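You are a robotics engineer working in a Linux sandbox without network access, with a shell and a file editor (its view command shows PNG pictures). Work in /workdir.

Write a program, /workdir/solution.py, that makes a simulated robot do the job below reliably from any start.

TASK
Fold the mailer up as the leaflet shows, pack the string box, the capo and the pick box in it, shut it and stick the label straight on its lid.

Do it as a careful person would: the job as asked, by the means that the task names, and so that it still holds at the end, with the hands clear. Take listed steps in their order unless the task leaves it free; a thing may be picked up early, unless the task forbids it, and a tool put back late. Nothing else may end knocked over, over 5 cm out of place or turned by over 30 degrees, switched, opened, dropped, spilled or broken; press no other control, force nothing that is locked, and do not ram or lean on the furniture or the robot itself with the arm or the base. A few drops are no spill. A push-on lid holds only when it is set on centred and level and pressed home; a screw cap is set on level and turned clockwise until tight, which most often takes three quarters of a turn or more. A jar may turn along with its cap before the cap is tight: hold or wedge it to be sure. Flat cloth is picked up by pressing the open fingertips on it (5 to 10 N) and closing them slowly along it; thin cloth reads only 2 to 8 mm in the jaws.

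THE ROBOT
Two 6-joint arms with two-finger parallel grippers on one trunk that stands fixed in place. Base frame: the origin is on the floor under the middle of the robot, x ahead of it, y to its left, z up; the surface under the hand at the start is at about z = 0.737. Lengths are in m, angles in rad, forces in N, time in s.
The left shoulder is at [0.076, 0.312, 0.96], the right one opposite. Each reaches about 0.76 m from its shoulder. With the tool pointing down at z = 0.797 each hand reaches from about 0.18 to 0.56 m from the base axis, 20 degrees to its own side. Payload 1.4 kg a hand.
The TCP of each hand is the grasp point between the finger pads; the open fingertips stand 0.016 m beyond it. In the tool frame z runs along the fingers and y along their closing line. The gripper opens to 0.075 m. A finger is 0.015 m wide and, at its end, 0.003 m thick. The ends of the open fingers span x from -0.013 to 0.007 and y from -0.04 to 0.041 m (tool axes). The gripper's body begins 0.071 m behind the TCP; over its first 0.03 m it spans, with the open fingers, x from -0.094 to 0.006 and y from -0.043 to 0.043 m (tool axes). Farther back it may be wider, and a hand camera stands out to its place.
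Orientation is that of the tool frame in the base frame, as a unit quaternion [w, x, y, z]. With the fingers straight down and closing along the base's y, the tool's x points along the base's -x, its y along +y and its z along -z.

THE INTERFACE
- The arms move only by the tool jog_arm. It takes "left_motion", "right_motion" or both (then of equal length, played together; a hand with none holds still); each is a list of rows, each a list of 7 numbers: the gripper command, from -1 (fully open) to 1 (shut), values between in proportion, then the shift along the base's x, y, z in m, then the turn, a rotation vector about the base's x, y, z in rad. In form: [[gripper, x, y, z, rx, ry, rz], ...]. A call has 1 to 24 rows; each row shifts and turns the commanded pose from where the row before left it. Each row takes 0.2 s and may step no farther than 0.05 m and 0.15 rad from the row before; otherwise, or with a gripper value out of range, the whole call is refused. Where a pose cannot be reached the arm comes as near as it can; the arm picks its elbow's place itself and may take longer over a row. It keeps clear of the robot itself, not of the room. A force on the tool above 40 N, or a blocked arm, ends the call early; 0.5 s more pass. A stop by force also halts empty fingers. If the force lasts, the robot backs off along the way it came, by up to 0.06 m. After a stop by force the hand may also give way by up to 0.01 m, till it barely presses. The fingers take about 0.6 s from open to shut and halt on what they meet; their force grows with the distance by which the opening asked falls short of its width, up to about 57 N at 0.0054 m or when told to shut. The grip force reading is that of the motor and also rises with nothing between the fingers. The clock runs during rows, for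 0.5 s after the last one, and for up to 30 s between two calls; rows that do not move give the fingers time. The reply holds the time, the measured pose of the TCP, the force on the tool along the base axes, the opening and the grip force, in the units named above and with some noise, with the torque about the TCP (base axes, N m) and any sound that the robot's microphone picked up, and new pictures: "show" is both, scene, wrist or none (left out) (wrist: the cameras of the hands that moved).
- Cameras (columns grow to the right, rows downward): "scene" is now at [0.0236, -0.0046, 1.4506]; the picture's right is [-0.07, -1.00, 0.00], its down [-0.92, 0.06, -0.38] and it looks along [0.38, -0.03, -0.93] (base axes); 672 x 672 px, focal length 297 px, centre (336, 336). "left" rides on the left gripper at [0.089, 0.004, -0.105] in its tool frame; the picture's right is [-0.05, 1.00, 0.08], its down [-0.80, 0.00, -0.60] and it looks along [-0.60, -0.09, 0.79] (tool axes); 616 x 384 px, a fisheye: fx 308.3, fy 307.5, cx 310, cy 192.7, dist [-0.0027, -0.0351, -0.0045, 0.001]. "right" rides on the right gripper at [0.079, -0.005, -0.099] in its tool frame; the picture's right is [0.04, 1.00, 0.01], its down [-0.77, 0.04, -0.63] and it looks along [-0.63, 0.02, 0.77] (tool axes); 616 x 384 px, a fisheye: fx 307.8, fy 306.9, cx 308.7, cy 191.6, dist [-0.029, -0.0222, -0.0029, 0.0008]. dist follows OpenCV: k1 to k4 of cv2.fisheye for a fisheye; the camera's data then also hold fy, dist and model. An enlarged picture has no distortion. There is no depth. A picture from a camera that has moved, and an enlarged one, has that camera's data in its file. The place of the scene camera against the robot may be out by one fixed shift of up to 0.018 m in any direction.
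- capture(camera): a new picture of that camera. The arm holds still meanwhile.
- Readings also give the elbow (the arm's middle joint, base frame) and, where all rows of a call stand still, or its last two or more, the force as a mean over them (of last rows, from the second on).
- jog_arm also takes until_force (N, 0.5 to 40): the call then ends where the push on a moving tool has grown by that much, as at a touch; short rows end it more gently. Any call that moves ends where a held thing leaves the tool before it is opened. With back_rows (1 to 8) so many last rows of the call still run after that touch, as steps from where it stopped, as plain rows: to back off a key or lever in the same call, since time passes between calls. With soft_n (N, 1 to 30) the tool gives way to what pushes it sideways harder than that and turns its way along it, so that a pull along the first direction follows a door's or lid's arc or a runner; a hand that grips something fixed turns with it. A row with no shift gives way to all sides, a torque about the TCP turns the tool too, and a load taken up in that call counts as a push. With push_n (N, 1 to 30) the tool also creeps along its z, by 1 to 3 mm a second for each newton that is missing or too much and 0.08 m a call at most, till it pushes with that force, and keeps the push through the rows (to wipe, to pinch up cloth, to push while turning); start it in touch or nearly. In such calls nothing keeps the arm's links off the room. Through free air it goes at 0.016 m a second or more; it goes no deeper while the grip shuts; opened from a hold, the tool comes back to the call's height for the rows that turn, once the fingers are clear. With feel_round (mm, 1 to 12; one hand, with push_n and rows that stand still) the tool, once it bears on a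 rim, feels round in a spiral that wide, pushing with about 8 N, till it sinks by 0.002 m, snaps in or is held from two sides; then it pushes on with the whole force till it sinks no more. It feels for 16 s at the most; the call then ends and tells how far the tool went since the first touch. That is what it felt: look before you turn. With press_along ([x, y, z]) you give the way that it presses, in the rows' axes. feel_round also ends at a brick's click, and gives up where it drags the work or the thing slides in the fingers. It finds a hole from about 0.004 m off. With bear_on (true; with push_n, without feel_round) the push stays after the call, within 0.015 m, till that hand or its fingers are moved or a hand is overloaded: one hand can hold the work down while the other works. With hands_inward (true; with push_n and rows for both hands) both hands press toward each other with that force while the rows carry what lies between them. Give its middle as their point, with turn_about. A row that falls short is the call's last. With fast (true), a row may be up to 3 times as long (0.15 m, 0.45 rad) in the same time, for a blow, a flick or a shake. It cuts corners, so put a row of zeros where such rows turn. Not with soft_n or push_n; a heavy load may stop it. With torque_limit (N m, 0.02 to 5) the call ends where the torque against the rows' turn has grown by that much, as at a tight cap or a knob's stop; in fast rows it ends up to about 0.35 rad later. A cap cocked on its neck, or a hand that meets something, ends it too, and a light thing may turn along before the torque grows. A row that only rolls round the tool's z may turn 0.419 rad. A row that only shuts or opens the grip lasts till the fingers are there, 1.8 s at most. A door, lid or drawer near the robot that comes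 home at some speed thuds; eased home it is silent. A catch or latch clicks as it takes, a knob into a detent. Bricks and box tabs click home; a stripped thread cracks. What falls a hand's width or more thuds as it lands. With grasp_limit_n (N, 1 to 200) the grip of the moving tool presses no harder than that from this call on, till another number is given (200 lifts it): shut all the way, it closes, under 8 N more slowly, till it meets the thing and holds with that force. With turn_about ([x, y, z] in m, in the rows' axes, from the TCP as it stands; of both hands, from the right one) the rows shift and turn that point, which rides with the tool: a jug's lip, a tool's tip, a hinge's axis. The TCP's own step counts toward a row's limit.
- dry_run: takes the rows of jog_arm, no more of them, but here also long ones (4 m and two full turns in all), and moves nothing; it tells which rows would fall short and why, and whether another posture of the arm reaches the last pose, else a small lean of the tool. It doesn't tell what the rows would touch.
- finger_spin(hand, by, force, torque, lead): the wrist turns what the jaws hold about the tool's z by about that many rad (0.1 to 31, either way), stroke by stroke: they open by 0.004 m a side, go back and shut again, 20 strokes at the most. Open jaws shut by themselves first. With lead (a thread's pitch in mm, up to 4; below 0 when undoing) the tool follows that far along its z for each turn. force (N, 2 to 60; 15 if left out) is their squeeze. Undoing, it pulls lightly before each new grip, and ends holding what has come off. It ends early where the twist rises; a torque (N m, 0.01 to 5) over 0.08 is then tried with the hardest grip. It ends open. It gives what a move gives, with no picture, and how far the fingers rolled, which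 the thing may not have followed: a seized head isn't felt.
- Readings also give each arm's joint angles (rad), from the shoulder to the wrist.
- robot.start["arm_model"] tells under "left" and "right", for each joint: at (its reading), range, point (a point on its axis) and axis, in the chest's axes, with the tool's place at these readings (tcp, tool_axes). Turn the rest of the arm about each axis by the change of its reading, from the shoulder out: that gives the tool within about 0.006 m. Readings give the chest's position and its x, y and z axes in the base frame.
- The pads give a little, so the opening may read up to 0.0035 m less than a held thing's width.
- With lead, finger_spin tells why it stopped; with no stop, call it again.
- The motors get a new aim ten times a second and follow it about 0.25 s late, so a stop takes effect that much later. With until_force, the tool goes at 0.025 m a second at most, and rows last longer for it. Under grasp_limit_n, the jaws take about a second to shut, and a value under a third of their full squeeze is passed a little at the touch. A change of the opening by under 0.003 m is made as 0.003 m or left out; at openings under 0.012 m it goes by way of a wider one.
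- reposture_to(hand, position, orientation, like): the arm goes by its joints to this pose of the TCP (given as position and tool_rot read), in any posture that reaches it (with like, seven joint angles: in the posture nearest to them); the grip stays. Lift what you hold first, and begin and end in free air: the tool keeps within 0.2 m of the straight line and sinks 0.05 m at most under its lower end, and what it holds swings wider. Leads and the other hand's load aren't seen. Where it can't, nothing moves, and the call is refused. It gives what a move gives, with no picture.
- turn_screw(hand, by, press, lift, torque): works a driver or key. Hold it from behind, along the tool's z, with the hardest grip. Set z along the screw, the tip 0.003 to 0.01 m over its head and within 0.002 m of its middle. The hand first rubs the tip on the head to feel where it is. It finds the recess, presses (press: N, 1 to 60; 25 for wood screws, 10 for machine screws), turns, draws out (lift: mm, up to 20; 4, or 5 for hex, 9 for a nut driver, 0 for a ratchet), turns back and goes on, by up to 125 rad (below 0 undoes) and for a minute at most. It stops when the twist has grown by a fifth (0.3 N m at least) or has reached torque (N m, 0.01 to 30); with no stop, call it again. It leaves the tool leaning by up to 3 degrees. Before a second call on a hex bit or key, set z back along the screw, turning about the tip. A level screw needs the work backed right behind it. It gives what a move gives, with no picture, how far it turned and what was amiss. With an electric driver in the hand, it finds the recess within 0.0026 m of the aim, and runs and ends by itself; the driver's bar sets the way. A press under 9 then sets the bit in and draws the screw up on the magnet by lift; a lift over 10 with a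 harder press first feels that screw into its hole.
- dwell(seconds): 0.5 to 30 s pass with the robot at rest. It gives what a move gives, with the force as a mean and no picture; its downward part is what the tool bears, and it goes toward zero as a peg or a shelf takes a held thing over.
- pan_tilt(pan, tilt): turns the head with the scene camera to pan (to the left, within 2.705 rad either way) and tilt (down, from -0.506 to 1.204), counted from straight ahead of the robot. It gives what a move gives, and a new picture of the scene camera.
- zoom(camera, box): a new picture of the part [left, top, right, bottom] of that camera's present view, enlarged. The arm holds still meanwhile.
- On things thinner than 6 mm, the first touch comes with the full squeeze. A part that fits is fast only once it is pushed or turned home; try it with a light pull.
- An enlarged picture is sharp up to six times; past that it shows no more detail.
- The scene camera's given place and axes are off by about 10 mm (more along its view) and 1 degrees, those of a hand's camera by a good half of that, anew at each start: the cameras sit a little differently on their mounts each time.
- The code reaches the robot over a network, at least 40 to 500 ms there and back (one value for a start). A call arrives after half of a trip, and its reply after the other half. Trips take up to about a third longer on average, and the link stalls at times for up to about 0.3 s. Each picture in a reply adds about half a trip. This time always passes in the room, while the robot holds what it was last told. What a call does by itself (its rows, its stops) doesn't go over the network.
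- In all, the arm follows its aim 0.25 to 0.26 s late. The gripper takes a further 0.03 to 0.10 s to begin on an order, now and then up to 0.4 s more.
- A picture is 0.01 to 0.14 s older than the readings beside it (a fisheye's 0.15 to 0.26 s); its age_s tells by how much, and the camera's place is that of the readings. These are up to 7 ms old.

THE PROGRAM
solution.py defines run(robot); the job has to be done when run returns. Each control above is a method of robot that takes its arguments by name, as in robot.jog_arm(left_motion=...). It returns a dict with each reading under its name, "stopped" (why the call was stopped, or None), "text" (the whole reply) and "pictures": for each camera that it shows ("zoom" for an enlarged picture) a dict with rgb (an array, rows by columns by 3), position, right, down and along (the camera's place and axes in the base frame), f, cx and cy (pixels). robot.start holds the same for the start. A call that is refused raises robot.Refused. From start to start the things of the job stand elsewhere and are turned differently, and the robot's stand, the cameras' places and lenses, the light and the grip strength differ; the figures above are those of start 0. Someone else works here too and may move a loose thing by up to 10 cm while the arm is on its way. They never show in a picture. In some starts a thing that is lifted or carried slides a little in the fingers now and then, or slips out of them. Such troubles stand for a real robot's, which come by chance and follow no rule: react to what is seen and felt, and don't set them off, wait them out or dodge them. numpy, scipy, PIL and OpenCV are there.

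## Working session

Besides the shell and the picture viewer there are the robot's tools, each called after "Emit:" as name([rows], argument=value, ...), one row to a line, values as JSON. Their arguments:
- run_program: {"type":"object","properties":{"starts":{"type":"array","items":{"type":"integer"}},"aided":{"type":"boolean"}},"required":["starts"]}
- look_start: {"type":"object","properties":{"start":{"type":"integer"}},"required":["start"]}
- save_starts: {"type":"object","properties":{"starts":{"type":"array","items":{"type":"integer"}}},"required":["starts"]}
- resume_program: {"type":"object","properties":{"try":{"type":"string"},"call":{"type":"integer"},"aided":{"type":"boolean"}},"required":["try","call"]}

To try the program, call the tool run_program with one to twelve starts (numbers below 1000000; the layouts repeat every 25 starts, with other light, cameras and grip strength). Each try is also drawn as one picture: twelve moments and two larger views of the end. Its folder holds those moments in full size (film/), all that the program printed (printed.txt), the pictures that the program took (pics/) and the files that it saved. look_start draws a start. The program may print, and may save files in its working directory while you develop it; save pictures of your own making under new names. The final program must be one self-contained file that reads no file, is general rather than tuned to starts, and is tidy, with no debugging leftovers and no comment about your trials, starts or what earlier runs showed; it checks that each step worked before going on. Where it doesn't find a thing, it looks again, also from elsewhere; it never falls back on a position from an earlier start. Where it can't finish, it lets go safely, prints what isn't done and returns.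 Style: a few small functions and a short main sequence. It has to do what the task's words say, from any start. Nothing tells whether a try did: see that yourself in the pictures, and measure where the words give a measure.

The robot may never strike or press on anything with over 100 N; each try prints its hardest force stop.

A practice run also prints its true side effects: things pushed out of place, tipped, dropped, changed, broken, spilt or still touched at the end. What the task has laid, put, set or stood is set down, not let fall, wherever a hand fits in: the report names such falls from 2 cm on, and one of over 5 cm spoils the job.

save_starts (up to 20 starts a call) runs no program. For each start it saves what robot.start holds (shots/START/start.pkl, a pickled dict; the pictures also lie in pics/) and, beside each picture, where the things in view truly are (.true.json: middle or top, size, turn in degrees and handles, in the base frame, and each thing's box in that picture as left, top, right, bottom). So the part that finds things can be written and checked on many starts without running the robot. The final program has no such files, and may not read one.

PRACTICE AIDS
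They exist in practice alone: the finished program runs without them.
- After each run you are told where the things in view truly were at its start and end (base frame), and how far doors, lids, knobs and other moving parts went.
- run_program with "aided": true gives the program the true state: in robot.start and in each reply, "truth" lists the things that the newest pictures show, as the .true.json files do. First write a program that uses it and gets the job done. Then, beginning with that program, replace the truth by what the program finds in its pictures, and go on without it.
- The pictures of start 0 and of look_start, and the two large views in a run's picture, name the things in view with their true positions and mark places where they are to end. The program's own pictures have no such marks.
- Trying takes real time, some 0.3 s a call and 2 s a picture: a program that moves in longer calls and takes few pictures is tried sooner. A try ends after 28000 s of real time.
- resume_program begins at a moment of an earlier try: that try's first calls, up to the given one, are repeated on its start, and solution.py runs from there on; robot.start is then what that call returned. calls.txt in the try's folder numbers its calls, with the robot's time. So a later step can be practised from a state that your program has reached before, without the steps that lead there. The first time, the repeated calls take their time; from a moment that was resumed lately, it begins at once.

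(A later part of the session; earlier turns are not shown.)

```bash
cd /workdir && cat dev/dbg.py dev/off.py dev/ev.py dev/mock.py mk.py mo tr allmock ed.py; ls runs | tail -20
```

```text
# ---- development helpers
import pickle,base64,zlib,time,builtins,traceback,io
np.set_printoptions(suppress=True,precision=1,linewidth=170)
RIG=[None]
def MOCK(rig=None): return type((rig or RIG[0]).robot).__name__=='Mock'
def print(*a,**k):
    r=RIG[0]; a=(getattr(r,'n',0),)+a
    if r is None or MOCK(r): builtins.print(*a,**k)
    else:
        with open('trace.txt','a') as f: builtins.print(*a,file=f,**k)
def wrap(owner,name):
    def deco(f):
        old=getattr(owner,name) if owner else globals()[name]
        def new(*a,**k): return f(old,*a,**k)
        if owner: setattr(owner,name,new)
        else: globals()[name]=new
    return deco
TRUTH={}
@wrap(Rig,'call')
def _(old,self,control,**k):
    RIG[0]=self; self.now.pop('truth',None); r=old(self,control,**k); self.n=getattr(self,'n',0)+1
    if 1:
        t=r.get('truth') or []; TRUTH.update({x['name']:x for x in (t['things'] if isinstance(t,dict) else t)})
    if control in('jog_arm','dwell'):
        extra=[l for l in r['text'].split('\n') if l and not l.startswith(('t:','left_','right_','chest','head','truth','left joints','right joints','pictures','stops so far'))]
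        if r['stopped'] or extra: print('  !',(r['stopped'] or '')[:90],[e[:100] for e in extra if 'stopped' not in e[:12].lower()])
    return r
class PK(pickle.Pickler):
    def persistent_id(s,o):
        if isinstance(o,(Pose,Block)): return (type(o).__name__,tuple(o))
        if isinstance(o,(Arm,World)): return (type(o).__name__,{k:v for k,v in vars(o).items() if k!='prior'})
        if isinstance(o,View): return ('View',{k:v for k,v in dict(vars(o),rgb=o.rgb.shape,hands=None,marks=None).items() if k not in('cues','clues')})
class UP_(pickle.Unpickler):
    def persistent_load(s,i):
        c=globals()[i[0]]
        if isinstance(i[1],tuple): return c(*i[1])
        o=c.__new__(c); vars(o).update(i[1])
        if c is View: o.rgb=np.zeros(o.rgb,np.uint8)
        return o
def mark(rig,name=None):
    if MOCK(rig) and name is None: return
    d={k:v for k,v in vars(rig).items() if k!='robot'}; d['now']={k:v for k,v in rig.now.items() if k not in('pictures','truth')}; d['TRUTH']=TRUTH
    with open(f'mark_{name or rig.n}.pkl','wb') as f: PK(f).dump(d)
def restore(robot):
    d=UP_(io.BytesIO(zlib.decompress(base64.b64decode(STATE)))).load(); TRUTH.update(d.pop('TRUTH'))
    if type(robot).__name__=="Mock": robot.resume(d)
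    rig=RIG[0]=Rig.__new__(Rig); rig.robot=robot; vars(rig).update(d); rig.now.update(robot.start); rig.world.arms=rig.arms; vars(rig.world).setdefault('locked',[]); return rig
SHORT={'front wall':'front','back wall':'back','lid':'lid','tuck flap':'tuck'}
for s_,k_ in(('right','R'),('left','L')):
    for a_,b_ in(('front ear','fear'),('back ear','bear'),('outer wall','outer'),('wall top','top'),('inner wall','inner'),('lid wing','wing')): SHORT[s_+' '+a_]=b_+k_
def angles(): return {SHORT[n[7:]]:t['now'] for n,t in TRUTH.items() if n.startswith('mailer') and 'now' in t}
LAST={}
def box_error(rig):
    m=TRUTH.get('mailer')
    if not m: return ''
    e=rig.world.place()-[*m['centre'][:2],rad(m['yaw'])]; e=A([e[0]*1000,e[1]*1000,(np.degrees(e[2])+180)%360-180])
    return 'err %s'%e.round().astype(int)+(' TILT %s'%m['tilt'] if m['tilt']>1 else '')
def tell(rig,tag='',est=True):
    a=angles(); ch={k:v for k,v in sorted(a.items()) if abs(v-LAST.get(k,0))>1.5 or est and abs(v-rig.world.angle(k))>6}; LAST.update(ch); p=rig.world.place()
    print(' ',tag,'(%.3f %.3f %.0f)'%(p[0],p[1],np.degrees(p[2])),box_error(rig),' '.join(f'{k}={v:.0f}'+(f'~{rig.world.angle(k):.0f}' if est and abs(v-rig.world.angle(k))>2 else '') for k,v in ch.items()))
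def overlay(rig,view,name):
    im=view.rgb.copy(); uv,good=view.marks
    for q,g in zip(uv,good): cv2.circle(im,(int(round(q[0])),int(round(q[1]))),1,(0,255,0) if g else (255,0,0),-1)
    cv2.imwrite(f'ov_{rig.n:03d}_{name}.jpg',im[...,::-1])
def peek(rig,u=0,v=20,w=30,half=.2,tag='peek'):
    if not MOCK(rig): rig.close_view(rig.at(u,v,w),half); tell(rig,tag,False)
def show(rig,h,tag=''):
    R=rig.world.box()[0]
    print(tag,h[0],'at',rig.local(rig.pose(h)[0]).round().astype(int),'e',((rig.goal[h].p-rig.pose(h)[0])@R*1000).round().astype(int),'F',(A(rig.now[h+'_wrist_force'])@R).round().astype(int),'trim',(rig.trim[h]@R*1000).round().astype(int),'gap %.1f'%(rig.gap(h)*1000))
def describe(rig,P):
    R=rig.world.box()[0].T@P.R; b=-R[:,2]
    return f"{rig.local(P.p).round().astype(int)} t{np.degrees(np.arccos(min(b[2],1))):.0f}@{np.degrees(np.arctan2(b[1],b[0])):.0f} c@{np.degrees(np.arctan2(R[1,0],R[0,0])):.0f}"
def why(rig,h,options,card=None,n=2):
    card=rig.world.card() if card is None else card
    cost,balls=rig.rate(h,options,card,False); arm=rig.arms[h]
    sl=[arm.slack(arm.inverse(A([p.p for p in o[1]]),A([p.R for p in o[1]]))).min() for o in options]
    for i in np.lexsort((-A(sl),cost))[:n]:
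        way=options[i][1]; q=arm.inverse(A([p.p for p in way]),A([p.R for p in way])); S=np.minimum(q-arm.range[:,0],arm.range[:,1]-q); c=balls[i,:,0]
        def at(M): k=np.unravel_index(M.argmin(),M.shape); return '%.0f@%d/%d'%(M.min()*1000,*k)
        s='table '+at((c[...,2]-RADII-rig.at(0,0)[2])+(np.arange(len(RADII))<2))
        for name,b in rig.obstacles.items():
            D=b.distance(c)-RADII
            if D.min()<.02: s+=f' {name} '+at(D)
        print('   why',h[0],i,'cost %.1f d%.1f'%(cost[i],options[i][0]),'slack',at(S),s,'card',at(cKDTree(card).query(c)[0]-RADII+(np.arange(len(RADII))<2)),'|',describe(rig,way[len(way)//2]))
COST=[0]
@wrap(Rig,'weigh')
def _(old,self,plans,tips=False,least=np.inf):
    r=old(self,plans,tips,least)
    if least==np.inf: COST[:]=r[0],plans
    return r
def explain(rig,plans,ways):
    for h,(o,c) in plans.items(): why(rig,h,[x for x in o if x[1] is ways[h]] if ways else o,c)
@wrap(Rig,'best')
def _(old,self,plans,tips=False):
    try: w=old(self,plans,tips)
    except Trouble: print('  no plan','travel' if tips else ''); explain(self,plans,None); raise
    if not tips or COST[0]>25: print('  best %.0f'%COST[0],'travel' if tips else ' | '.join(h[0]+describe(self,w[h][0]) for h in w))
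    if COST[0]>25: explain(self,plans,w)
    return w
@wrap(None,'make_room')
def _(old,rig,plans,wish):
    t=time.process_time()
    try: w=old(rig,plans,wish)
    except Trouble: print('  no room'); explain(rig,plans,None); raise
    R,tt=motion(rig.world.place(),rig.world.place())
    c=rig.weigh({h:([(0,w[h])],[-UP]) for h in w})[0]
    print('  plan %.0f %.0fs'%(c,time.process_time()-t),' | '.join(h[0]+describe(rig,w[h][0]) for h in plans))
    if c>15: explain(rig,{h:([(0,w[h])],None) for h in w},None)
    return w
@wrap(None,'move_mailer')
def _(old,rig,goal):
    print('  MOVE to (%.3f %.3f %.0f)'%(*goal[:2],np.degrees(goal[2])),'crowd',crowding(rig,np.linspace(rig.world.place(),goal,5))); old(rig,goal)
@wrap(World,'see')
def _(old,self,view,*a,**k):
    rig=RIG[0]
    if rig is not None and MOCK(rig) and not hasattr(rig,'offline'): return True
    p=self.place(); x0=self.x.copy(),self.P.copy(); r=old(self,view,*a,**k); d=self.place()-p
    if rig is not None and not MOCK(rig) and not LOOKING and rig.stage!='finding the things': record(rig,view.name,x0,None)
    if rig is None or MOCK(rig): return r
    overlay(rig,view,view.name[0])
    if not r or view.share<.7 or np.linalg.norm(d[:2])>.0025 or abs(d[2])>.02: print('   see',view.name,'%.2f'%view.share,'n',len(view.marks[0]),(d*[1000,1000,57.3]).round(1),box_error(rig))
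    return r
@wrap(None,'look')
def _(old,rig,*a):
    if MOCK(rig) and not hasattr(rig,'offline'): return
    x0=rig.world.x.copy(),rig.world.P.copy(); LOOKING.append(rig.n+1)
    try: old(rig,*a)
    except Trouble:
        if not CHEAT: raise
        print('  LOOK FAILED')
    finally:
        n=LOOKING.pop(); tell(rig,'look')
        if not MOCK(rig): record(rig,'zoom',x0,[{k:list(v) for k,v in c.items()} for c in a],n)
    if CHEAT and TRUTH:
        w=rig.world; m=TRUTH['mailer']; w.expect(0,**angles()); w.x[w.PLACE]=[*m['centre'][:2],w.place()[2]+(rad(m['yaw'])-w.place()[2]+np.pi)%(2*np.pi)-np.pi]
LOOKING=[]; CHEAT=False
def record(rig,name,x0,searches,n=None):
    with open('data.pkl','ab') as f: pickle.dump(dict(n=n or rig.n,name=name,x=x0[0],P=x0[1],searches=searches,stage=rig.stage,now={k:v for k,v in rig.now.items() if k not in('pictures','truth','text')},angles=angles(),box=TRUTH.get('mailer'),after=rig.world.x.copy()),f)
FMAX={h:0 for h in HANDS}
@wrap(Rig,'move')
def _(old,self,ways,*a,**k):
    old(self,ways,*a,**k)
    for h in HANDS: FMAX[h]=max(FMAX[h],np.linalg.norm(self.now[h+'_wrist_force']))
    if k.get('wait',0)>=10 and not MOCK(self) and TRUTH: tell(self,' peak',False)
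@wrap(None,'let_go')
def _(old,rig):
    if not MOCK(rig) and TRUTH: tell(rig,' done F%.0f/%.0f'%tuple(FMAX.values()),False)
    FMAX.update({h:0 for h in HANDS}); old(rig)
@wrap(None,'persist')
def _(old,rig,what,step,*a):
    def st(n):
        mark(rig); print('-',what,n,'t=%.0f'%rig.now['t']); step(n)
    return old(rig,what,st,*a)
@wrap(None,'locate')
def _(old,rig,name,near):
    if MOCK(rig) and not hasattr(rig,'offline'): rig.park(); return rig.obstacles[name]
    b=old(rig,name,near); t=TRUTH.get(name)
    if t:
        e=(b.middle-t['centre'])*1000; dy=(np.degrees(np.arctan2(b.axes[1,0],b.axes[0,0]))-t['yaw']-90*(name=='label')+90)%180-90
        if np.linalg.norm(e)>4 or abs(dy)>2.5 or t['tilt']>2: print('  locate',name,'err',e,'%.1f'%dy,'tilt',t['tilt'])
    return b
_pose,_gap,_heard=Rig.pose,Rig.gap,Rig.heard
Rig.pose=lambda s,h: (s.goal[h].p.copy(),s.goal[h].R) if MOCK(s) else _pose(s,h)
Rig.gap=lambda s,h: max(s.goal[h].gap,.04 if s.stage.startswith('pack') else .0022) if MOCK(s) else _gap(s,h)
Rig.heard=lambda s,n: 1 if MOCK(s) else _heard(s,n)
def true_block(t,turn=0): return Block(A(t['centre']),rot(UP*rad((t['yaw']+turn+90)%180-90)),A(t['size'])[[1,0,2] if turn else [0,1,2]]/2)
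def mock_bearings(rig):
    global find_item
    T={t['name']:t for t in rig.robot.start['truth']}; m=T['mailer']; w=rig.world; rig.turn_head(0,1.15)
    w.x[w.BOX]=[*m['centre'][:2],m['centre'][2]-.0014,0,0,rad(m['yaw'])]; w.reset(slice(None),w.x,0); middle=rig.at(0,0)
    for n in ITEMS: rig.obstacles[n]=true_block(T[n])
    note_label(rig,true_block(T['label'],90))
    rig.obstacles['tray']=true_block(T['spares tray']) if 'spares tray' in T else Block(rig.obstacles['capo'].middle*LEVEL+middle*UP,frame(UP,x=rig.obstacles['pick box'].middle-rig.obstacles['string box'].middle),A([.143,.085,.005]))
    view=rig.head; yaws=np.arcsin(rig.obstacles['label'].axes[1,0])+rad(np.arange(-6,7,1.5))
    rig.table=find_border(view,-brownness(view.rgb),.8,middle-[.17,0,0],(.11,.01),yaws)
    rig.obstacles["leaflet"]=find_border(view,whiteness(view.rgb),.36,rig.table.middle,(.04,.08),yaws)
    find_item=lambda name,*a: rig.obstacles[name]; World.search_box=World.search_folds=lambda *a: None
    rig.park()
def drive(robot,last=None,first=None):
    rig=RIG[0]=restore(robot) if STATE else Rig(robot); todo=list(steps()); names=[n for n,_ in todo]
    todo=todo[names.index(first or getattr(rig,'stage',names[0])):]; t0=time.time(); ok='ok'
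    try:
        for name,step in todo:
            rig.stage=name; rig.n=getattr(rig,'n',0); mark(rig)
            (mock_bearings if MOCK(rig) and step is get_bearings else step)(rig)
            if step is get_bearings: tell(rig,'bearings'); print('  table',(rig.table.middle-rig.table.axes[:,0]*.5)*1000,'leaflet',(rig.obstacles['leaflet'].middle-rig.obstacles['leaflet'].axes[:,0]*.5)*1000)
            if MOCK(rig): mark(rig,name.replace(' ','_'))
            if last and last in name: break
    except Exception as e:
        ok='FAILED '+name+': '+repr(e); print('ERROR',ok,[(f.name,f.lineno) for f in traceback.extract_tb(e.__traceback__) if f.name not in('new','_','st')][1:])
    if not MOCK(rig): mark(rig)
    print('END',ok,'t=%.0f real %.0f cpu %.0f'%(rig.now['t'],time.time()-t0,time.process_time()))
    return rig
"""offline: load src + dbg, restore a mark, load a picture as a View"""
import sys,glob,json,pickle,zlib,base64,os
sys.path.insert(0,'/workdir'); sys.path.insert(0,'/workdir/dev')
from PIL import Image
from m import rundir
from mock import Mock
exec(compile(''.join(open(f).read()+'\n' for f in sorted(glob.glob('/workdir/src/*.py')))+open('/workdir/dev/dbg.py').read(),'all','exec'))
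def load(run,name):
    global STATE
    d=rundir(run) if run!='mock' else '/tmp/mock'
    STATE=base64.b64encode(zlib.compress(open(f'{d}/mark_{name}.pkl','rb').read())); r=restore(Mock(int(d.split('start')[-1])%25 if run!='mock' else 13)); r.offline=1; return r
def picture(rig,run,pic):
    f=glob.glob(f'{rundir(run)}/pics/{pic}*.png')[0]; d=json.load(open(f[:-3]+'json')); d['rgb']=A(Image.open(f).convert('RGB'))
    n=f[:-4].split('_')[-1]; return View(d,'scene' if n=='zoom' else n,rig.now,rig.arms)
def mockrig(n):
    rig=RIG[0]=Rig(Mock(n)); rig.stage=''; mock_bearings(rig); return rig
def records(run):
    out=[]
    with open(rundir(run)+'/data.pkl','rb') as f:
        while True:
            try: out.append(dict(pickle.load(f),run=run))
            except EOFError: return out
def stage(rig,r):
    rig.now.update(r['now']); rig.world.x,rig.world.P=r['x'].copy(),r['P'].copy(); rig.n=r['n']; return rig.world.aim(picture(rig,r['run'],picname(r['run'],r['n'])))
def picname(run,n):
    d=rundir(run); calls=[int(l.split()[0]) for l in open(d+'/calls.txt') if l.split()[3] in('zoom','capture','pan_tilt')]
    pics=sorted((os.path.basename(f)[:-4] for f in glob.glob(d+'/pics/*.png') if '/000_' not in f),key=lambda s:int(s.split('_')[0]))
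    return pics[calls.index(n)]
def sheet(ims,cols,w):
    ims=[cv2.resize(i,(w,i.shape[0]*w//i.shape[1]),interpolation=cv2.INTER_AREA) for i in ims]; h=max(i.shape[0] for i in ims)
    M=np.zeros((h*-(-len(ims)//cols),w*cols,3),np.uint8)
    for k,i in enumerate(ims): M[k//cols*h:k//cols*h+i.shape[0],k%cols*w:k%cols*w+w]=i if i.ndim==3 else i[...,None]
    Image.fromarray(M).save('/tmp/a.png')
exec(open('/workdir/dev/off.py').read())
print=builtins.print
def drawn(rig,v,text=''):
    c=cv2.resize(rig.world.sketch(v),None,fx=2,fy=2); im=v.rgb.astype(float); a=c[...,1:].max(2)[...,None]/255*.55
    im=(im*(1-a)+a*np.where(c[...,1:2]>c[...,2:],[0,120,255],[0,255,0])).astype(np.uint8)
    uv,g=v.marks
    for q in uv[~g]: cv2.circle(im,(int(q[0]+.5),int(q[1]+.5)),1,(255,0,0),-1)
    im=np.ascontiguousarray(im[70:590] if v.name=='scene' else im); cv2.putText(im,text,(5,im.shape[0]-10),0,.8,(255,255,0),2); return im
if __name__=='__main__':
  ims=[]
  for arg in sys.argv[1:]:
    run,*ns=arg.split(','); rig=load(run,0); w=rig.world; est=None
    for r in records(run):
        if r['searches'] is None or ns and str(r['n']) not in ns: continue
        v=stage(rig,r); t=time.time(); ok=w.find(v,*r['searches']); TRUTH['mailer']=r['box']
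        names=[k for c in r['searches'] for k in c]
        print(run[4:],r['n'],'%.2f'%v.share,box_error(rig),'%.1fs'%(time.time()-t),' '.join(f"{'*'*(k in names)}{k}={a:.0f}~{w.angle(k):.0f}" for k,a in r['angles'].items() if abs(a-w.angle(k))>5))
        if ns: ims.append(drawn(rig,v,str(r['n'])))
  if ims: sheet(ims,3 if len(ims)>4 else 2,560 if len(ims)>4 else 672)
"""kinematic stand-in for the robot: catches crashes and out-of-reach rows"""
import sys,pickle,json,runpy,os,numpy as np
sys.path.insert(0,'/workdir/dev')
from base import *
class Refused(Exception): pass
class Mock:
    Refused=Refused
    def __init__(s,n):
        s.start=pickle.load(open(f'/workdir/shots/{n}/start.pkl','rb'))
        T={}
        for c in['scene','left','right']:
            for t in json.load(open(f'/workdir/shots/{n}/pics/000_{c}.true.json'))['things']: T[t['name']]=t
        s.start['truth']=list(T.values()); s.r=dict(s.start); s.k={h:Kin(s.start,h) for h in('left','right')}; s.n=0; s.t=0
        s.c={h:(A(s.r[h+'_position']),quat(s.r[h+'_tool_rot'])) for h in s.k}
    def resume(s,d):
        s.r.update(d['now']); s.start=dict(s.r); s.c={h:(p-R@A([-.002,0,.016]),R) for h,(p,R) in d['sent'].items()}
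    def reply(s,text=''):
        s.n+=1; r=dict(s.r); r['text']=text; r['stopped']=None; r['t']=s.t; r['pictures']=dict(s.start['pictures'],zoom=s.start['pictures']['scene']); return r
    def jog_arm(s,left_motion=None,right_motion=None,**k):
        text=[]
        for h,rows in(('left',left_motion),('right',right_motion)):
            if rows is None: continue
            assert 1<=len(rows)<=24
            p,R=s.c[h]; q=A(s.r[h+'_joint angles'])[J]; bad=None
            for i,row in enumerate(rows):
                row=A(row); assert abs(row[0])<=1 and np.linalg.norm(row[1:4])<=.05 and np.linalg.norm(row[4:])<=.15,row
                p=p+row[1:4]; R=rotv(row[4:])@R; q,e=s.k[h].ik(p,R,q,.004)
                if e>1e-3:
                    bad=bad or f'{h} hand out of reach row {i} q {np.round(q,2)} e {e:.3f}'; p,R=s.k[h].fk(q)[:2]
            if bad: text.append(bad)
            s.c[h]=(p,R); qq=np.zeros(7); qq[J]=q; s.r[h+'_joint angles']=list(qq); s.r[h+'_position']=list(p); x=Rot.from_matrix(R).as_quat(); s.r[h+'_tool_rot']=[x[3],*x[:3]]
            s.r[h+'_finger_gap']=.075*(1-rows[-1][0])/2
        s.t+=.2*len(left_motion or right_motion)+.5
        return s.reply('\n'.join(text))
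    def __getattr__(s,n): return lambda **k:s.reply()
if __name__=='__main__':
    os.makedirs('/tmp/mock',exist_ok=True); os.chdir('/tmp/mock')
    import traceback; sys.excepthook=lambda t,v,b:print("ERROR",repr(v),[(f.name,f.lineno) for f in traceback.extract_tb(b)][1:])
    m=Mock(int(sys.argv[1])); runpy.run_path(os.environ.get('SOL','/workdir/solution.py'))['run'](m); print('mock calls',m.n,'t',m.t)
#!/usr/bin/env python3
# mk.py EXP [RUN MARK]: build solution.py from src + dev/dbg.py + dev/EXP.py (+ embedded state)
import sys,glob,os,zlib,base64
from m import rundir
s=''.join(open(f).read().rstrip()+'\n\n\n' for f in sorted(glob.glob('src/*.py')))
if sys.argv[1]=='final': s=s.rstrip()+'\n'
else:
    s+=open('dev/dbg.py').read()+'\n'
    if len(sys.argv)>2:
        d=rundir(sys.argv[2]) if sys.argv[2]!='mock' else '/tmp/mock'; b=open(f'{d}/mark_{sys.argv[3]}.pkl','rb').read()
        s+='STATE=%r\n'%base64.b64encode(zlib.compress(b)); print('resume',os.path.basename(d),'call',sys.argv[3])
    else: s+='STATE=None\n'
    s+=open(f'dev/{sys.argv[1]}.py').read()
open('solution.py','w').write(s); compile(s,'s','exec')
#!/bin/sh
./mk.py "$@" && python3 dev/mock.py ${S:-13}
#!/bin/sh
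# tr RUN [from [to]]
grep -v 'it is not seen\| why \| see \| best \|MOVE\|locate' runs/$1*/trace.txt | awk -v a=${2:-0} -v b=${3:-99999} '$1>=a && $1<=b' | sed 's/err \[ *-\?[01] *-\?[01] *-\?[01]\]//; s/  */ /g' | cut -c1-190
#!/bin/sh
mkdir -p /tmp/ml; cp solution.py /tmp/ml/sol.py
seq ${1:-0} ${2:-24} | OMP_NUM_THREADS=1 OPENBLAS_NUM_THREADS=1 xargs -P2 -I{} sh -c 'SOL=/tmp/ml/sol.py python3 dev/mock.py {} > /tmp/ml/{}.txt 2>&1'
import glob
def sub(f,a,b):
    f=glob.glob(f'/workdir/src/{f}*')[0] if '/' not in f else '/workdir/'+f
    s=open(f).read(); assert s.count(a)==1,(f,a[:60],s.count(a)); open(f,'w').write(s.replace(a,b))
096_start17
096_start19
096_start21
096_start22
096_start24
096_start4
096_start5
098_start0
098_start12
098_start16
098_start3
098_start5
098_start9
099_start0
100_start0
101_start0
101_start12
101_start16
101_start3
101_start9
```

```bash
cd /workdir && grep -n "def search_turn" -A 14 /tmp/src_bak2/d_world.py; grep -n "def search_box" -A 14 /tmp/src_bak2/d_world.py; grep -n "def match" -A 8 /tmp/src_bak2/d_world.py; for r in 0 12 3 9; do python3 dev/ev.py 101_start$r 2>&1 | cut -c1-170; done
```

```text
220:    def search_turn(self, view):
221-        """The turn of a camera that best lays the mailer's outline on the picture."""
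222-        outline, options = self.outline_in(view), []
223-        shifts = np.stack(np.meshgrid(*[np.arange(-42, 43, 3)] * 2), -1).reshape(-1, 1, 2)
224-        for roll in rad(np.arange(-6, 7, 2)):
225-            score = view.match(view.project(view.p + view.ray(outline.uv) @ rot(view.R[:, 2] * roll)) + shifts, outline)
226-            du, dv = shifts[score.argmax(), 0] / view.f
227-            options.append((score.max(), dv, -du, -roll))
228-        return A(max(options)[1:])
229-
230-    def search_box(self, view, far, turn):
231-        """Move the mailer on the table to where its outline best fits a picture, leaving out the panels that may have swung."""
232-        outline, middle, options = self.outline_in(view), self.box()[1], []
233-        X, swung = self.edges()[0], self.x.copy()
234-        swung[self.FOLDS] += np.sqrt(np.diag(self.P))[self.FOLDS]
230:    def search_box(self, view, far, turn):
231-        """Move the mailer on the table to where its outline best fits a picture, leaving out the panels that may have swung."""
232-        outline, middle, options = self.outline_in(view), self.box()[1], []
233-        X, swung = self.edges()[0], self.x.copy()
234-        swung[self.FOLDS] += np.sqrt(np.diag(self.P))[self.FOLDS]
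235-        sure = np.linalg.norm(self.edges(swung)[0] - X, axis=1)[outline.k] < 0.006
236-        outline = Outline(*(a[sure][::int(far / 0.02)] for a in outline))
237-        shifts = A([(x, y, 0) for x, y in product(np.arange(-far, far + 1e-6, 0.003), repeat=2)])
238-        for yaw in rad(np.arange(-turn, turn + 1, 1.5)):
239-            score = view.match(view.project((X[outline.k] - middle) @ rot(UP * yaw).T + middle + shifts[:, None]), outline)
240-            options.append((score.max(), *shifts[score.argmax()], 0, 0, yaw))
241-        self.x[self.BOX] += max(options)[1:]
242-        self.loosen()
243-
244-    def search_folds(self, view, choices):
303:    def match(self, uv, outline):
304-        return (np.clip(self.edge_strength(uv, outline.n, outline.cut, 4), 0, 0.35) - 0.1).sum(-1)
305-
306-
307-def read_pose(readings, hand):
308-    R = Rotation.from_quat(np.roll(readings[hand + "_tool_rot"], -1)).as_matrix()
309-    return A(readings[hand + "_position"]) + R @ TIP, R
310-
start0 78 0.89 err [1 1 1] 0.2s 
start0 95 0.93 err [0 0 1] 0.2s 
start0 109 0.93 err [0 0 0] 0.2s 
start0 110 0.94 err [0 0 0] 0.2s 
start0 122 0.94 err [1 0 0] 0.2s 
start0 148 0.89 err [0 0 0] 0.4s 
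start0 190 0.86 err [0 1 0] 0.4s 
start0 205 0.87 err [1 0 0] 0.3s 
start0 235 0.64 err [1 0 0] 0.6s wingL=0~9
start0 251 0.65 err [0 0 0] 0.6s wingL=1~24 *back=51~57 lid=5~-9
start0 268 0.74 err [1 0 0] 0.6s *bearL=9~-2 *back=143~84
start0 274 0.74 err [1 0 0] 0.5s wingL=-1~-6 back=143~123 lid=10~-0
start0 288 0.65 err [1 0 0] 0.5s back=143~124 lid=10~-1 wingR=0~-10
start0 295 0.71 err [1 1 0] 0.5s back=143~121 lid=10~4 tuck=-1~-6 wingR=0~-12
start0 311 0.68 err [0 0 0] 0.5s back=143~121 lid=10~2
start0 319 0.67 err [0 0 0] 0.5s back=143~120 lid=10~4
start0 332 0.36 err [5 1 1] 0.5s front=80~61 fearR=-7~-1 fearL=65~71 wingL=-0~-10 back=143~123 lid=10~0 bearR=-3~5
start0 339 0.67 err [0 0 0] 0.5s back=143~124 lid=10~-5 tuck=-1~7
start0 355 0.59 err [1 0 0] 0.5s back=143~123 lid=10~-5 tuck=-1~7
start0 362 0.61 err [1 0 0] 0.5s back=143~123 lid=10~-5 tuck=-1~6
start0 379 0.20 err [ 8 -1  1] 0.5s front=78~57 fearL=100~94 wingL=-0~-32 bearL=-3~3 back=143~130 lid=10~18 wingR=0~-28
start0 386 0.62 err [1 0 0] 0.5s wingL=-1~-7 *bearL=-3~2 back=143~121 lid=10~3
start0 404 0.59 err [2 1 0] 0.5s wingL=-1~-8 back=143~123 lid=10~-5 bearR=-2~-22
start0 413 0.60 err [1 1 0] 0.5s back=143~117 lid=10~3 bearR=-2~-34
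start0 429 0.63 err [1 0 0] 0.5s back=143~128 lid=7~-7 wingR=0~-6
start0 436 0.60 err [0 0 0] 0.6s wingL=-1~4 back=143~123 lid=7~-2 tuck=-1~6
start0 456 0.63 err [0 0 0] 0.5s *bearL=-3~107 back=68~124 lid=7~-3 tuck=-1~6
start0 474 0.50 err [1 0 0] 0.5s wingL=-1~-21 lid=7~40 tuck=-1~17 wingR=0~-29
start0 480 0.45 err [ 1 -1  0] 0.6s wingL=-1~-23 lid=8~44 tuck=-1~17 wingR=0~-26
start0 496 0.75 err [ 1 -1  0] 0.6s 
start0 510 0.50 err [1 0 1] 0.5s wingL=-2~-24 lid=8~38 tuck=-1~17 wingR=0~-27
start0 524 0.76 err [0 0 1] 0.6s 
start0 539 0.75 err [0 0 1] 0.6s 
start0 554 0.67 err [ 0 -1  0] 0.6s wingR=66~32
start0 580 0.74 err [0 0 0] 1.2s 
start0 618 0.06 err [  57 -110   17] TILT 7 1.2s front=81~59 fearR=99~120 *outerL=39~86 bearL=79~70 back=74~18 *topL=68~-156 innerL=-1~91 lid=8~25 bearR=95~113 tuck=-1~-1
start0 623 0.28 err [13  6 -5] TILT 7 1.3s wingL=-2~6 innerR=2~-6 *outerL=39~18 back=74~66 *topL=68~103 lid=8~-0 bearR=95~88 tuck=-1~-13 wingR=66~42
start0 628 0.28 err [13  6 -5] TILT 7 1.3s wingL=-2~4 innerR=2~-9 *outerL=39~18 back=74~66 *topL=68~102 lid=8~1 bearR=95~89 tuck=-1~-15 wingR=66~42
start0 633 0.27 err [14  5 -5] TILT 7 1.3s wingL=-2~12 innerR=2~-11 *outerL=39~16 back=74~64 *topL=68~103 tuck=-1~-18 wingR=66~45
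start0 638 0.27 err [14  5 -5] TILT 7 1.3s wingL=-2~12 innerR=2~-11 *outerL=39~16 back=74~64 *topL=68~103 tuck=-1~-18 wingR=66~45
start0 643 0.23 err [14  7 -5] TILT 7 1.3s wingL=-2~4 *outerL=39~19 *topL=68~103 lid=8~-16 bearR=95~88 tuck=-1~-15 wingR=66~44
start12 78 0.93 err [-1  0  0] 0.3s 
start12 95 0.92 err [-1 -1  0] 0.3s 
start12 110 0.92 err [-1  0  0] 0.3s 
start12 136 0.81 err [-1  0  0] 0.4s 
start12 178 0.84 err [-1  0  1] 0.4s 
start12 190 0.87 err [0 0 0] 0.3s 
start12 205 0.84 err [-1  0  0] 0.3s 
start12 232 0.66 err [-1  0  0] 0.6s lid=-0~8
start12 248 0.68 err [-1  0  0] 0.6s wingL=1~-10 lid=8~-1
start12 254 0.73 err [-1  0  0] 0.6s wingL=1~9
start12 270 0.71 err [-2  0  0] 0.6s *bearL=9~-4 *back=142~83
start12 276 0.56 err [-2  0  0] 0.6s wingL=-1~-19 back=142~84 tuck=-0~-32 wingR=0~-22
start12 293 0.12 err [18 -1  0] 0.5s bearL=-3~-20 wingL=-5~-33 front=78~58 back=71~139 bearR=-1~-19
start12 300 0.76 err [-1  0  0] 0.6s wingL=-5~2
start12 315 0.76 err [-2  0  0] 0.6s 
start12 330 0.70 err [-1  0  1] 0.6s 
start12 345 0.60 err [-1  0  1] 0.6s wingL=65~33
start12 351 0.63 err [-1  0  1] 0.6s tuck=-0~6 wingR=-1~6
start12 366 0.73 err [-1  0  1] 0.6s tuck=-0~-6
start12 382 0.73 err [-2 -1  1] 0.5s 
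start12 388 0.73 err [-2 -1  1] 0.6s 
start12 403 0.68 err [-2  0  1] 0.6s *bearR=95~100
start12 410 0.63 err [-2  0  1] 1.2s 
start12 435 0.67 err [-2 -1  1] 1.3s tuck=-0~6
start12 452 0.66 err [-2  0  0] 0.6s tuck=-0~-8
start12 474 0.72 err [-1  0  0] 1.3s 
start12 480 0.73 err [-1  1  0] 1.3s *outerL=55~49
start12 501 0.67 err [-1  1  0] 1.3s tuck=-0~-10
start12 539 0.06 err [ 48 -88  11] TILT 3 1.2s innerL=50~96 *topL=3~-137 *outerL=44~61 bearL=95~63 fearR=94~83 wingL=62~43 outerR=7~0 front=82~60 back=73~17 lid=-2~27 bea
start12 546 0.50 err [ 3  0 -3] TILT 3 1.4s *topL=3~-69 topR=1~-8
start12 554 0.49 err [ 3  1 -2] TILT 3 1.3s innerR=1~-5 lid=-2~-9
start12 562 0.51 err [ 3  1 -2] TILT 3 1.3s innerR=1~-6 lid=-2~-9
start3 77 0.97 err [-1  1  0] 0.3s 
start3 101 0.93 err [-1  0  0] 0.4s 
start3 139 0.94 err [0 0 0] 0.4s 
start3 154 0.91 err [-1  1  0] 0.3s 
start3 181 0.85 err [0 0 0] 0.6s 
start3 197 0.88 err [-1  1  0] 0.6s lid=8~-2 tuck=0~-5
start3 215 0.85 err [1 0 0] 0.6s *bearL=9~-3 *back=53~84
start3 221 0.83 err [1 0 0] 0.6s *back=53~83
start3 238 0.79 err [0 1 0] 0.6s *back=53~85
start3 256 0.80 err [0 0 0] 0.6s *back=53~86
start3 274 0.81 err [0 0 0] 0.6s *back=53~85
start3 292 0.82 err [0 0 0] 0.6s *back=53~86
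start3 311 0.82 err [0 0 0] 0.6s *back=53~86
start9 76 0.95 err [-2  0  0] 0.2s 
start9 107 0.83 err [-2  0  0] 0.4s 
start9 143 0.93 err [-2  1  0] 0.4s 
start9 160 0.89 err [-2  1  0] 0.3s 
start9 185 0.86 err [-1  0  0] 0.4s 
start9 208 0.86 err [-2  1  0] 0.4s 
start9 233 0.87 err [-2  1  0] 0.4s 
start9 258 0.87 err [-2  1  0] 0.4s 
start9 282 0.86 err [-2  0  0] 0.4s 
start9 307 0.86 err [-2  1  0] 0.4s 
start9 331 0.87 err [-2  1  0] 0.4s 
start9 354 0.85 err [-2  0  0] 0.4s 
```

```bash
cd /workdir && ./tr 101_start16 | grep -v "plan\|^[0-9]* !" | cut -c1-150 | head -120
```

```text
70 bearings (0.458 -0.008 -65) 
70 table [290. -15. 749.6] leaflet [775. 115. 749.6]
71 look (0.458 -0.008 -65) 
71 - raising the front wall 0 t=102
78 done F10/11 (0.448 0.061 -77) err [ 0 -15 4] 
82 look (0.448 0.076 -81) 
90 done F13/13 (0.450 0.060 -90) err [1 3 1] 
94 look (0.449 0.056 -92) 
110 peak (0.449 0.056 -92) fearL=56 front=44
114 done F6/16 (0.449 0.056 -92) fearL=9 front=16
118 look (0.449 0.055 -92) fearL=9~19
118 - raising the front wall 1 t=196
155 done F13/21 (0.446 0.057 -92) err [-4 2 0] fearL=-3 fearR=-5 front=84
159 look (0.451 0.055 -92) 
159 - raising the back wall 0 t=249
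187 peak (0.452 0.056 -92) err [2 1 0] back=53 bearL=56
191 done F6/15 (0.452 0.056 -92) err [2 1 0] back=20 bearL=9
195 look (0.451 0.055 -92) 
195 - raising the back wall 1 t=311
206 done F13/14 (0.450 0.020 -74) err [ 0 9 -1] 
210 look (0.453 0.012 -71) 
220 peak (0.454 0.014 -72) back=102 front=77 lid=8 wingL=4
221 done F3/18 (0.454 0.014 -72) back=52 wingL=1
225 look (0.454 0.013 -71) lid=8~-0
225 - raising the back wall 2 t=370
236 peak (0.454 0.013 -71) back=142 bearR=-13 front=75 lid=25 wingL=-1
237 done F8/27 (0.454 0.013 -71) bearR=-1 lid=12
241 look (0.454 0.013 -71) back=142~85 bearL=9~-3
241 - folding the left front ear in 0 t=407
243 no room
245 done F2/3 (0.453 0.013 -71) bearL=-3
248 LOOK FAILED
248 look (0.453 0.013 -71) bearL=-3~9
248 - folding the left front ear in 0 t=428
256 done F9/13 (0.430 -0.000 -90) err [-5 0 -5] 
262 LOOK FAILED
262 look (0.430 -0.000 -90) err [-5 0 -5] 
266 done F2/3 (0.435 0.000 -85) back=80
269 LOOK FAILED
269 look (0.435 0.000 -85) back=80~142
269 - folding the left front ear in 0 t=485
278 done F14/17 (0.415 0.060 -100) err [ -4 -14 2] back=75
282 look (0.420 0.075 -101) 
290 done F14/11 (0.410 0.060 -114) err [2 6 2] 
294 look (0.409 0.055 -117) 
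299 done F2/2 (0.408 0.055 -117) lid=10
301 look (0.409 0.055 -117) 
301 - folding the left front ear in 0 t=550
312 peak (0.410 0.055 -116) fearL=167 front=81
313 done F2/17 (0.410 0.055 -116) fearL=93
318 look (0.411 0.056 -117) err [2 0 0] 
318 - folding the left back ear in 0 t=586
329 done F15/18 (0.429 -0.004 -104) err [-9 16 0] 
333 look (0.440 -0.019 -103) 
342 done F11/13 (0.430 -0.000 -90) err [ 4 -5 -3] 
346 look (0.427 0.006 -86) 
356 peak (0.430 0.008 -86) bearL=168
357 done F3/19 (0.430 0.008 -86) bearL=94
361 look (0.430 0.009 -86) 
361 - folding the right front ear in 0 t=667
371 peak (0.430 0.009 -86) TILT 5 fearR=125 front=83 outerL=5
372 done F19/3 (0.430 0.009 -86) fearR=70 outerL=-0
376 look (0.430 0.009 -86) 
376 - folding the right front ear in 1 t=696
388 peak (0.430 0.010 -86) TILT 5 fearR=126 front=78 outerL=5
389 done F18/3 (0.430 0.010 -86) fearR=75 front=73 outerL=-0
393 look (0.432 0.010 -85) front=73~82
393 - folding the right front ear in 2 t=726
403 peak (0.432 0.010 -85) TILT 2 fearR=132 outerL=2
404 done F19/2 (0.432 0.010 -85) fearR=79 outerL=-0
408 look (0.433 0.011 -85) fearR=78~-0
408 - folding the right back ear in 0 t=757
410 no room
412 done F4/1 (0.432 0.010 -85) 
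414 look (0.433 0.011 -85) 
414 - folding the right back ear in 0 t=778
422 done F12/11 (0.430 0.060 -90) err [ -4 -11 -1] 
426 look (0.435 0.072 -89) 
430 done F4/4 (0.434 0.071 -89) 
432 look (0.435 0.072 -89) 
432 - folding the right back ear in 0 t=820
442 peak (0.436 0.071 -89) err [2 0 0] back=69 bearR=165
443 done F19/2 (0.436 0.071 -89) err [2 0 0] bearR=93
447 look (0.436 0.071 -89) err [2 0 0] bearR=93~111
447 - folding the left side wall 0 t=850
464 peak (0.434 0.071 -89) bearL=98 fearL=98 innerL=10 topL=153
468 peak (0.434 0.071 -89) bearL=94 fearL=92 innerL=-4 outerL=64 topL=41
469 done F7/22 (0.434 0.071 -89) back=65 innerL=1 outerL=33 topL=66
473 look (0.435 0.072 -89) 
473 - folding the left side wall 1 t=907
477 done F1/3 (0.434 0.071 -89) 
479 look (0.435 0.072 -89) 
479 - folding the left side wall 1 t=925
495 folding the left side wall: an arm was stopped on its way
496 done F20/20 (0.433 0.075 -89) err [-2 6 0] back=74 bearL=116 innerL=14 outerL=54 topL=81
500 look (0.436 0.068 -89) bearL=116~94 innerL=14~1 topL=81~91
500 - folding the left side wall 2 t=961
545 done F29/25 (0.436 0.073 -89) err [-1 3 0] back=81 bearL=88 fearL=90 front=83 innerL=70 topL=42
550 LOOK FAILED
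550 look (0.436 0.073 -89) err [-1 3 0] back=81~74 bearL=88~116 front=83~74 innerL=70~96 outerL=54~90 topL=42~84
550 - folding the left side wall 3 t=1048
589 done F26/25 (0.438 0.075 -89) err [1 5 0] back=88 front=88 innerL=100 outerL=90 topL=79
593 look (0.439 0.071 -89) back=88~81 topL=79~24
593 - folding the right side wall 0 t=1124
597 done F1/2 (0.438 0.071 -89) 
599 look (0.439 0.071 -89) 
599 - folding the right side wall 0 t=1141
624 peak (0.439 0.070 -89) bearL=90 bearR=104 fearR=104 innerL=98 innerR=12 topL=83 topR=157
628 peak (0.439 0.070 -89) bearR=93 fearR=87 innerR=-4 outerR=70 topR=35
629 done F25/10 (0.439 0.070 -89) fearR=82 innerR=2 outerR=36 topR=64
633 look (0.437 0.069 -89) innerL=99 topL=81 topR=64~73
633 - folding the right side wall 1 t=1212
656 done F27/27 (0.438 0.067 -89) err [ 2 -1 0] bearR=90 fearR=90 innerL=97 innerR=96 outerR=90 topL=84 topR=83
660 look (0.436 0.068 -90) fearR=90~82 topL=82 topR=83~-7
662 look (0.436 0.068 -90) 
662 - packing the string box 0 t=1259
679 done F2/2 (0.435 0.068 -90) lid=2
686 look (0.435 0.068 -89) lid=2~10
689 look (0.435 0.068 -90) 
689 - packing the pick box 0 t=1302
```

```bash
cd /workdir && awk '$1>=578 && $1<=620' runs/101_start0/trace.txt | cut -c1-220; awk '$1>=470 && $1<=540' runs/101_start12/trace.txt | cut -c1-220; awk '$1>=479 && $1<=590' runs/101_start16/trace.txt | cut -c1-220
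```

```text
580    see scene 0.70 n 476 [-1.9  0.1  0.5] err [0 0 0]
580   look (0.431 -0.039 -86) err [0 0 0] outerL=33~45 topL=70~173
580 - folding the left side wall 1 t=1143
580   plan 0 0s l[-128  -12   74] t13@-112 c@-89 | r[125   0  21] t15@-34 c@-153
582    see scene 0.55 n 298 [ 0.3 -0.   0. ] err [0 0 0]
587    see left 0.54 n 338 [0. 0. 0.] err [0 0 0]
614    done F7/20 (0.431 -0.037 -86) err [10  4 -6] TILT 15 bearL=77 fearL=89 innerL=-4 outerL=60 outerR=14 topL=46
618    see scene 0.03 n 415 [0. 0. 0.] err [ -23 -226  -13] TILT 7
619    see scene 0.15 n 364 [0. 0. 0.] err [  67 -133   -1] TILT 7
619   LOOK FAILED
619   look (0.431 -0.037 -86) err [ -29 -250  -21] TILT 7 bearL=79~98 fearL=89~100 innerL=-1~96 innerR=2~0 outerL=39~90 outerR=3~0 topL=68~84 topR=3
619 - folding the left side wall 2 t=1205
619   MOVE to (0.390 0.143 -73) crowd [16.7 19.  17.  15.3 12.5]
619   no plan 
619    why l 97 cost inf d5.2 slack 943@8/3 table 8@7/3 string box 17@3/6 capo -15@2/3 tray -8@4/1 card -4@4/12 | [-38 -43   3] t30@-55 c@-89
619    why l 37 cost inf d4.1 slack 933@7/2 table 10@7/3 string box 15@4/2 capo -14@1/2 tray -8@1/0 card -7@4/13 | [-38 -43   3] t15@-85 c@-175
619    why r 312 cost 3.5 d3.5 slack 352@0/5 table 10@1/3 card 7@1/5 | [142 -56   4] t30@-85 c@-175
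619    why r 317 cost 3.6 d3.5 slack 419@0/2 table 10@1/3 card 7@1/3 | [142 -56   4] t30@-55 c@-145
619   no room
619    why l 0 cost 14.9 d0.2 slack 627@7/4 table 18@14/3 string box 8@3/0 capo -2@14/5 tray -3@14/1 card 7@14/22 | [-88  -6  55] t37@-160 c@-83
619    why l 6 cost 15.3 d0.7 slack 627@7/4 table 18@14/3 string box 2@3/0 capo 3@15/5 tray -3@14/1 card 17@14/22 | [-88 -16  55] t37@-160 c@-83
619    why r 956 cost 3.0 d3.0 slack 352@0/5 table 10@1/3 card 8@1/5 | [125   0   0] t15@-85 c@-175
619    why r 293 cost 3.5 d1.5 slack 861@1/1 table 7@1/3 card 2@1/19 | [40  0  0] t43@-85 c@-85
619 folding the left side wall: the arms have no room for a move
470    done F5/25 (0.439 0.030 -91) err [ 1 29 -3] front=77 outerL=54 topL=34
474    see scene 0.76 n 461 [ 0.2 -4.6  0.4] err [-2  0  1]
474   look (0.436 0.001 -87) err [-2  0  1] 
474 - folding the left side wall 2 t=869
474   plan 0 0s l[-152   -8   88] t36@-116 c@-79 | r[40  0 21] t15@-92 c@-123
476    see scene 0.53 n 279 [0. 0. 0.] err [ 2  1 -1]
476 folding the left side wall: it is not seen where it was
478    done F2/6 (0.438 0.001 -88) err [ 2  1 -1] innerL=1 lid=9 topL=44
480    see scene 0.66 n 394 [-0.3 -0.6 -0.4] err [-1  0  0]
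480   look (0.435 0.000 -87) err [-1  0  0] outerL=55~39 topL=44~68
480 - folding the left side wall 2 t=886
480   plan 0 0s l[-152   -8   88] t30@-125 c@-82 | r[40  0 21] t30@-33 c@-33
482    see scene 0.51 n 271 [0. 0. 0.] err [1 0 0]
489    see left 0.68 n 213 [-2.  -0.5 -0.1] err [-1 -1  0]
492    peak (0.434 -0.001 -87) err [-1 -1  0] fearL=91 outerL=-0 topL=155
496    peak (0.434 -0.001 -87) err [-1 -1  0] back=68 fearL=86 innerL=-4 outerL=79 topL=23
497    done F12/24 (0.434 -0.001 -87) err [-1 -1  0] fearL=83 innerL=-0 outerL=35 topL=51
501   look (0.434 0.000 -87) err [-1  0  0] 
501 - folding the left side wall 3 t=934
501   plan 1 0s l[-126  -32   76] t28@-99 c@-87 | r[40  0 21] t30@-33 c@-67
503    see scene 0.56 n 194 [-0.1  0.4 -0.1] err [0 0 0]
535    done F25/27 (0.434 0.004 -87) err [  9   1 -13] TILT 5 back=73 fearL=87 front=82 innerL=29 outerL=79 outerR=4 topL=-7
539    see scene 0.02 n 356 [0. 0. 0.] err [ -34 -204  -20] TILT 3
540    see scene 0.19 n 463 [0. 0. 0.] err [  98 -162    2] TILT 3
540   LOOK FAILED
540   look (0.434 0.004 -87) err [ -19 -228  -28] TILT 3 fearL=83 innerL=50~96 lid=-2~9 outerL=44~90 outerR=7~0 topL=3~84 wingL=62~65
540 - folding the left side wall 4 t=996
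540   MOVE to (0.473 0.162 -69) crowd [12.1  7.1  1.5  0.   0. ]
540   best 13 l[-74   2  21] t15@-91 c@-122 | r[106  11  24] t30@-61 c@-151
479   look (0.435 0.072 -89) err [1 1 0] 
479 - folding the left side wall 1 t=925
479   plan 0 0s l[-127  -12   74] t13@-112 c@-89 | r[40  0 21] t30@-61 c@-95
481    see scene 0.51 n 230 [0. 0. 0.] err [0 0 0]
486    see left 0.45 n 225 [0. 0. 0.] err [-1 -1  0]
495   ! stopped in row 2 (right hand): the force on the tool passed its limit at 40 N (the reading []
495 folding the left side wall: an arm was stopped on its way
496    done F20/20 (0.433 0.075 -89) err [-2  6  0] back=74 bearL=116 innerL=14 outerL=54 topL=81
500    see scene 0.68 n 423 [-0.6 -0.1  0.3] err [1 0 0]
500   look (0.436 0.068 -89) err [1 0 0] bearL=116~94 innerL=14~1 topL=81~91
500 - folding the left side wall 2 t=961
500   plan 0 0s l[-109  -17   94] t21@-103 c@-88 | r[40  0 21] t30@-61 c@-95
502    see scene 0.67 n 222 [ 0.4 -0.1  0.3] err [0 0 0]
545    done F29/25 (0.436 0.073 -89) err [-1  3  0] back=81 bearL=88 fearL=90 front=83 innerL=70 topL=42
549    see scene 0.41 n 429 [0. 0. 0.] err [-1  0  0]
550    see scene 0.48 n 434 [0. 0. 0.] err [-1  0  0]
550   LOOK FAILED
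550   look (0.436 0.073 -89) err [-1  3  0] back=81~74 bearL=88~116 front=83~74 innerL=70~96 outerL=54~90 topL=42~84
550 - folding the left side wall 3 t=1048
550   plan 0 0s l[-109  -27   94] t21@-103 c@-88 | r[60  0 21] t30@-91 c@-125
552    see scene 0.65 n 219 [ 0.2 -0.8 -0.1] err [ 0 -1  0]
586   !  ['heard: click, click']
589    done F26/25 (0.438 0.075 -89) err [1 5 0] back=88 front=88 innerL=100 outerL=90 topL=79
```

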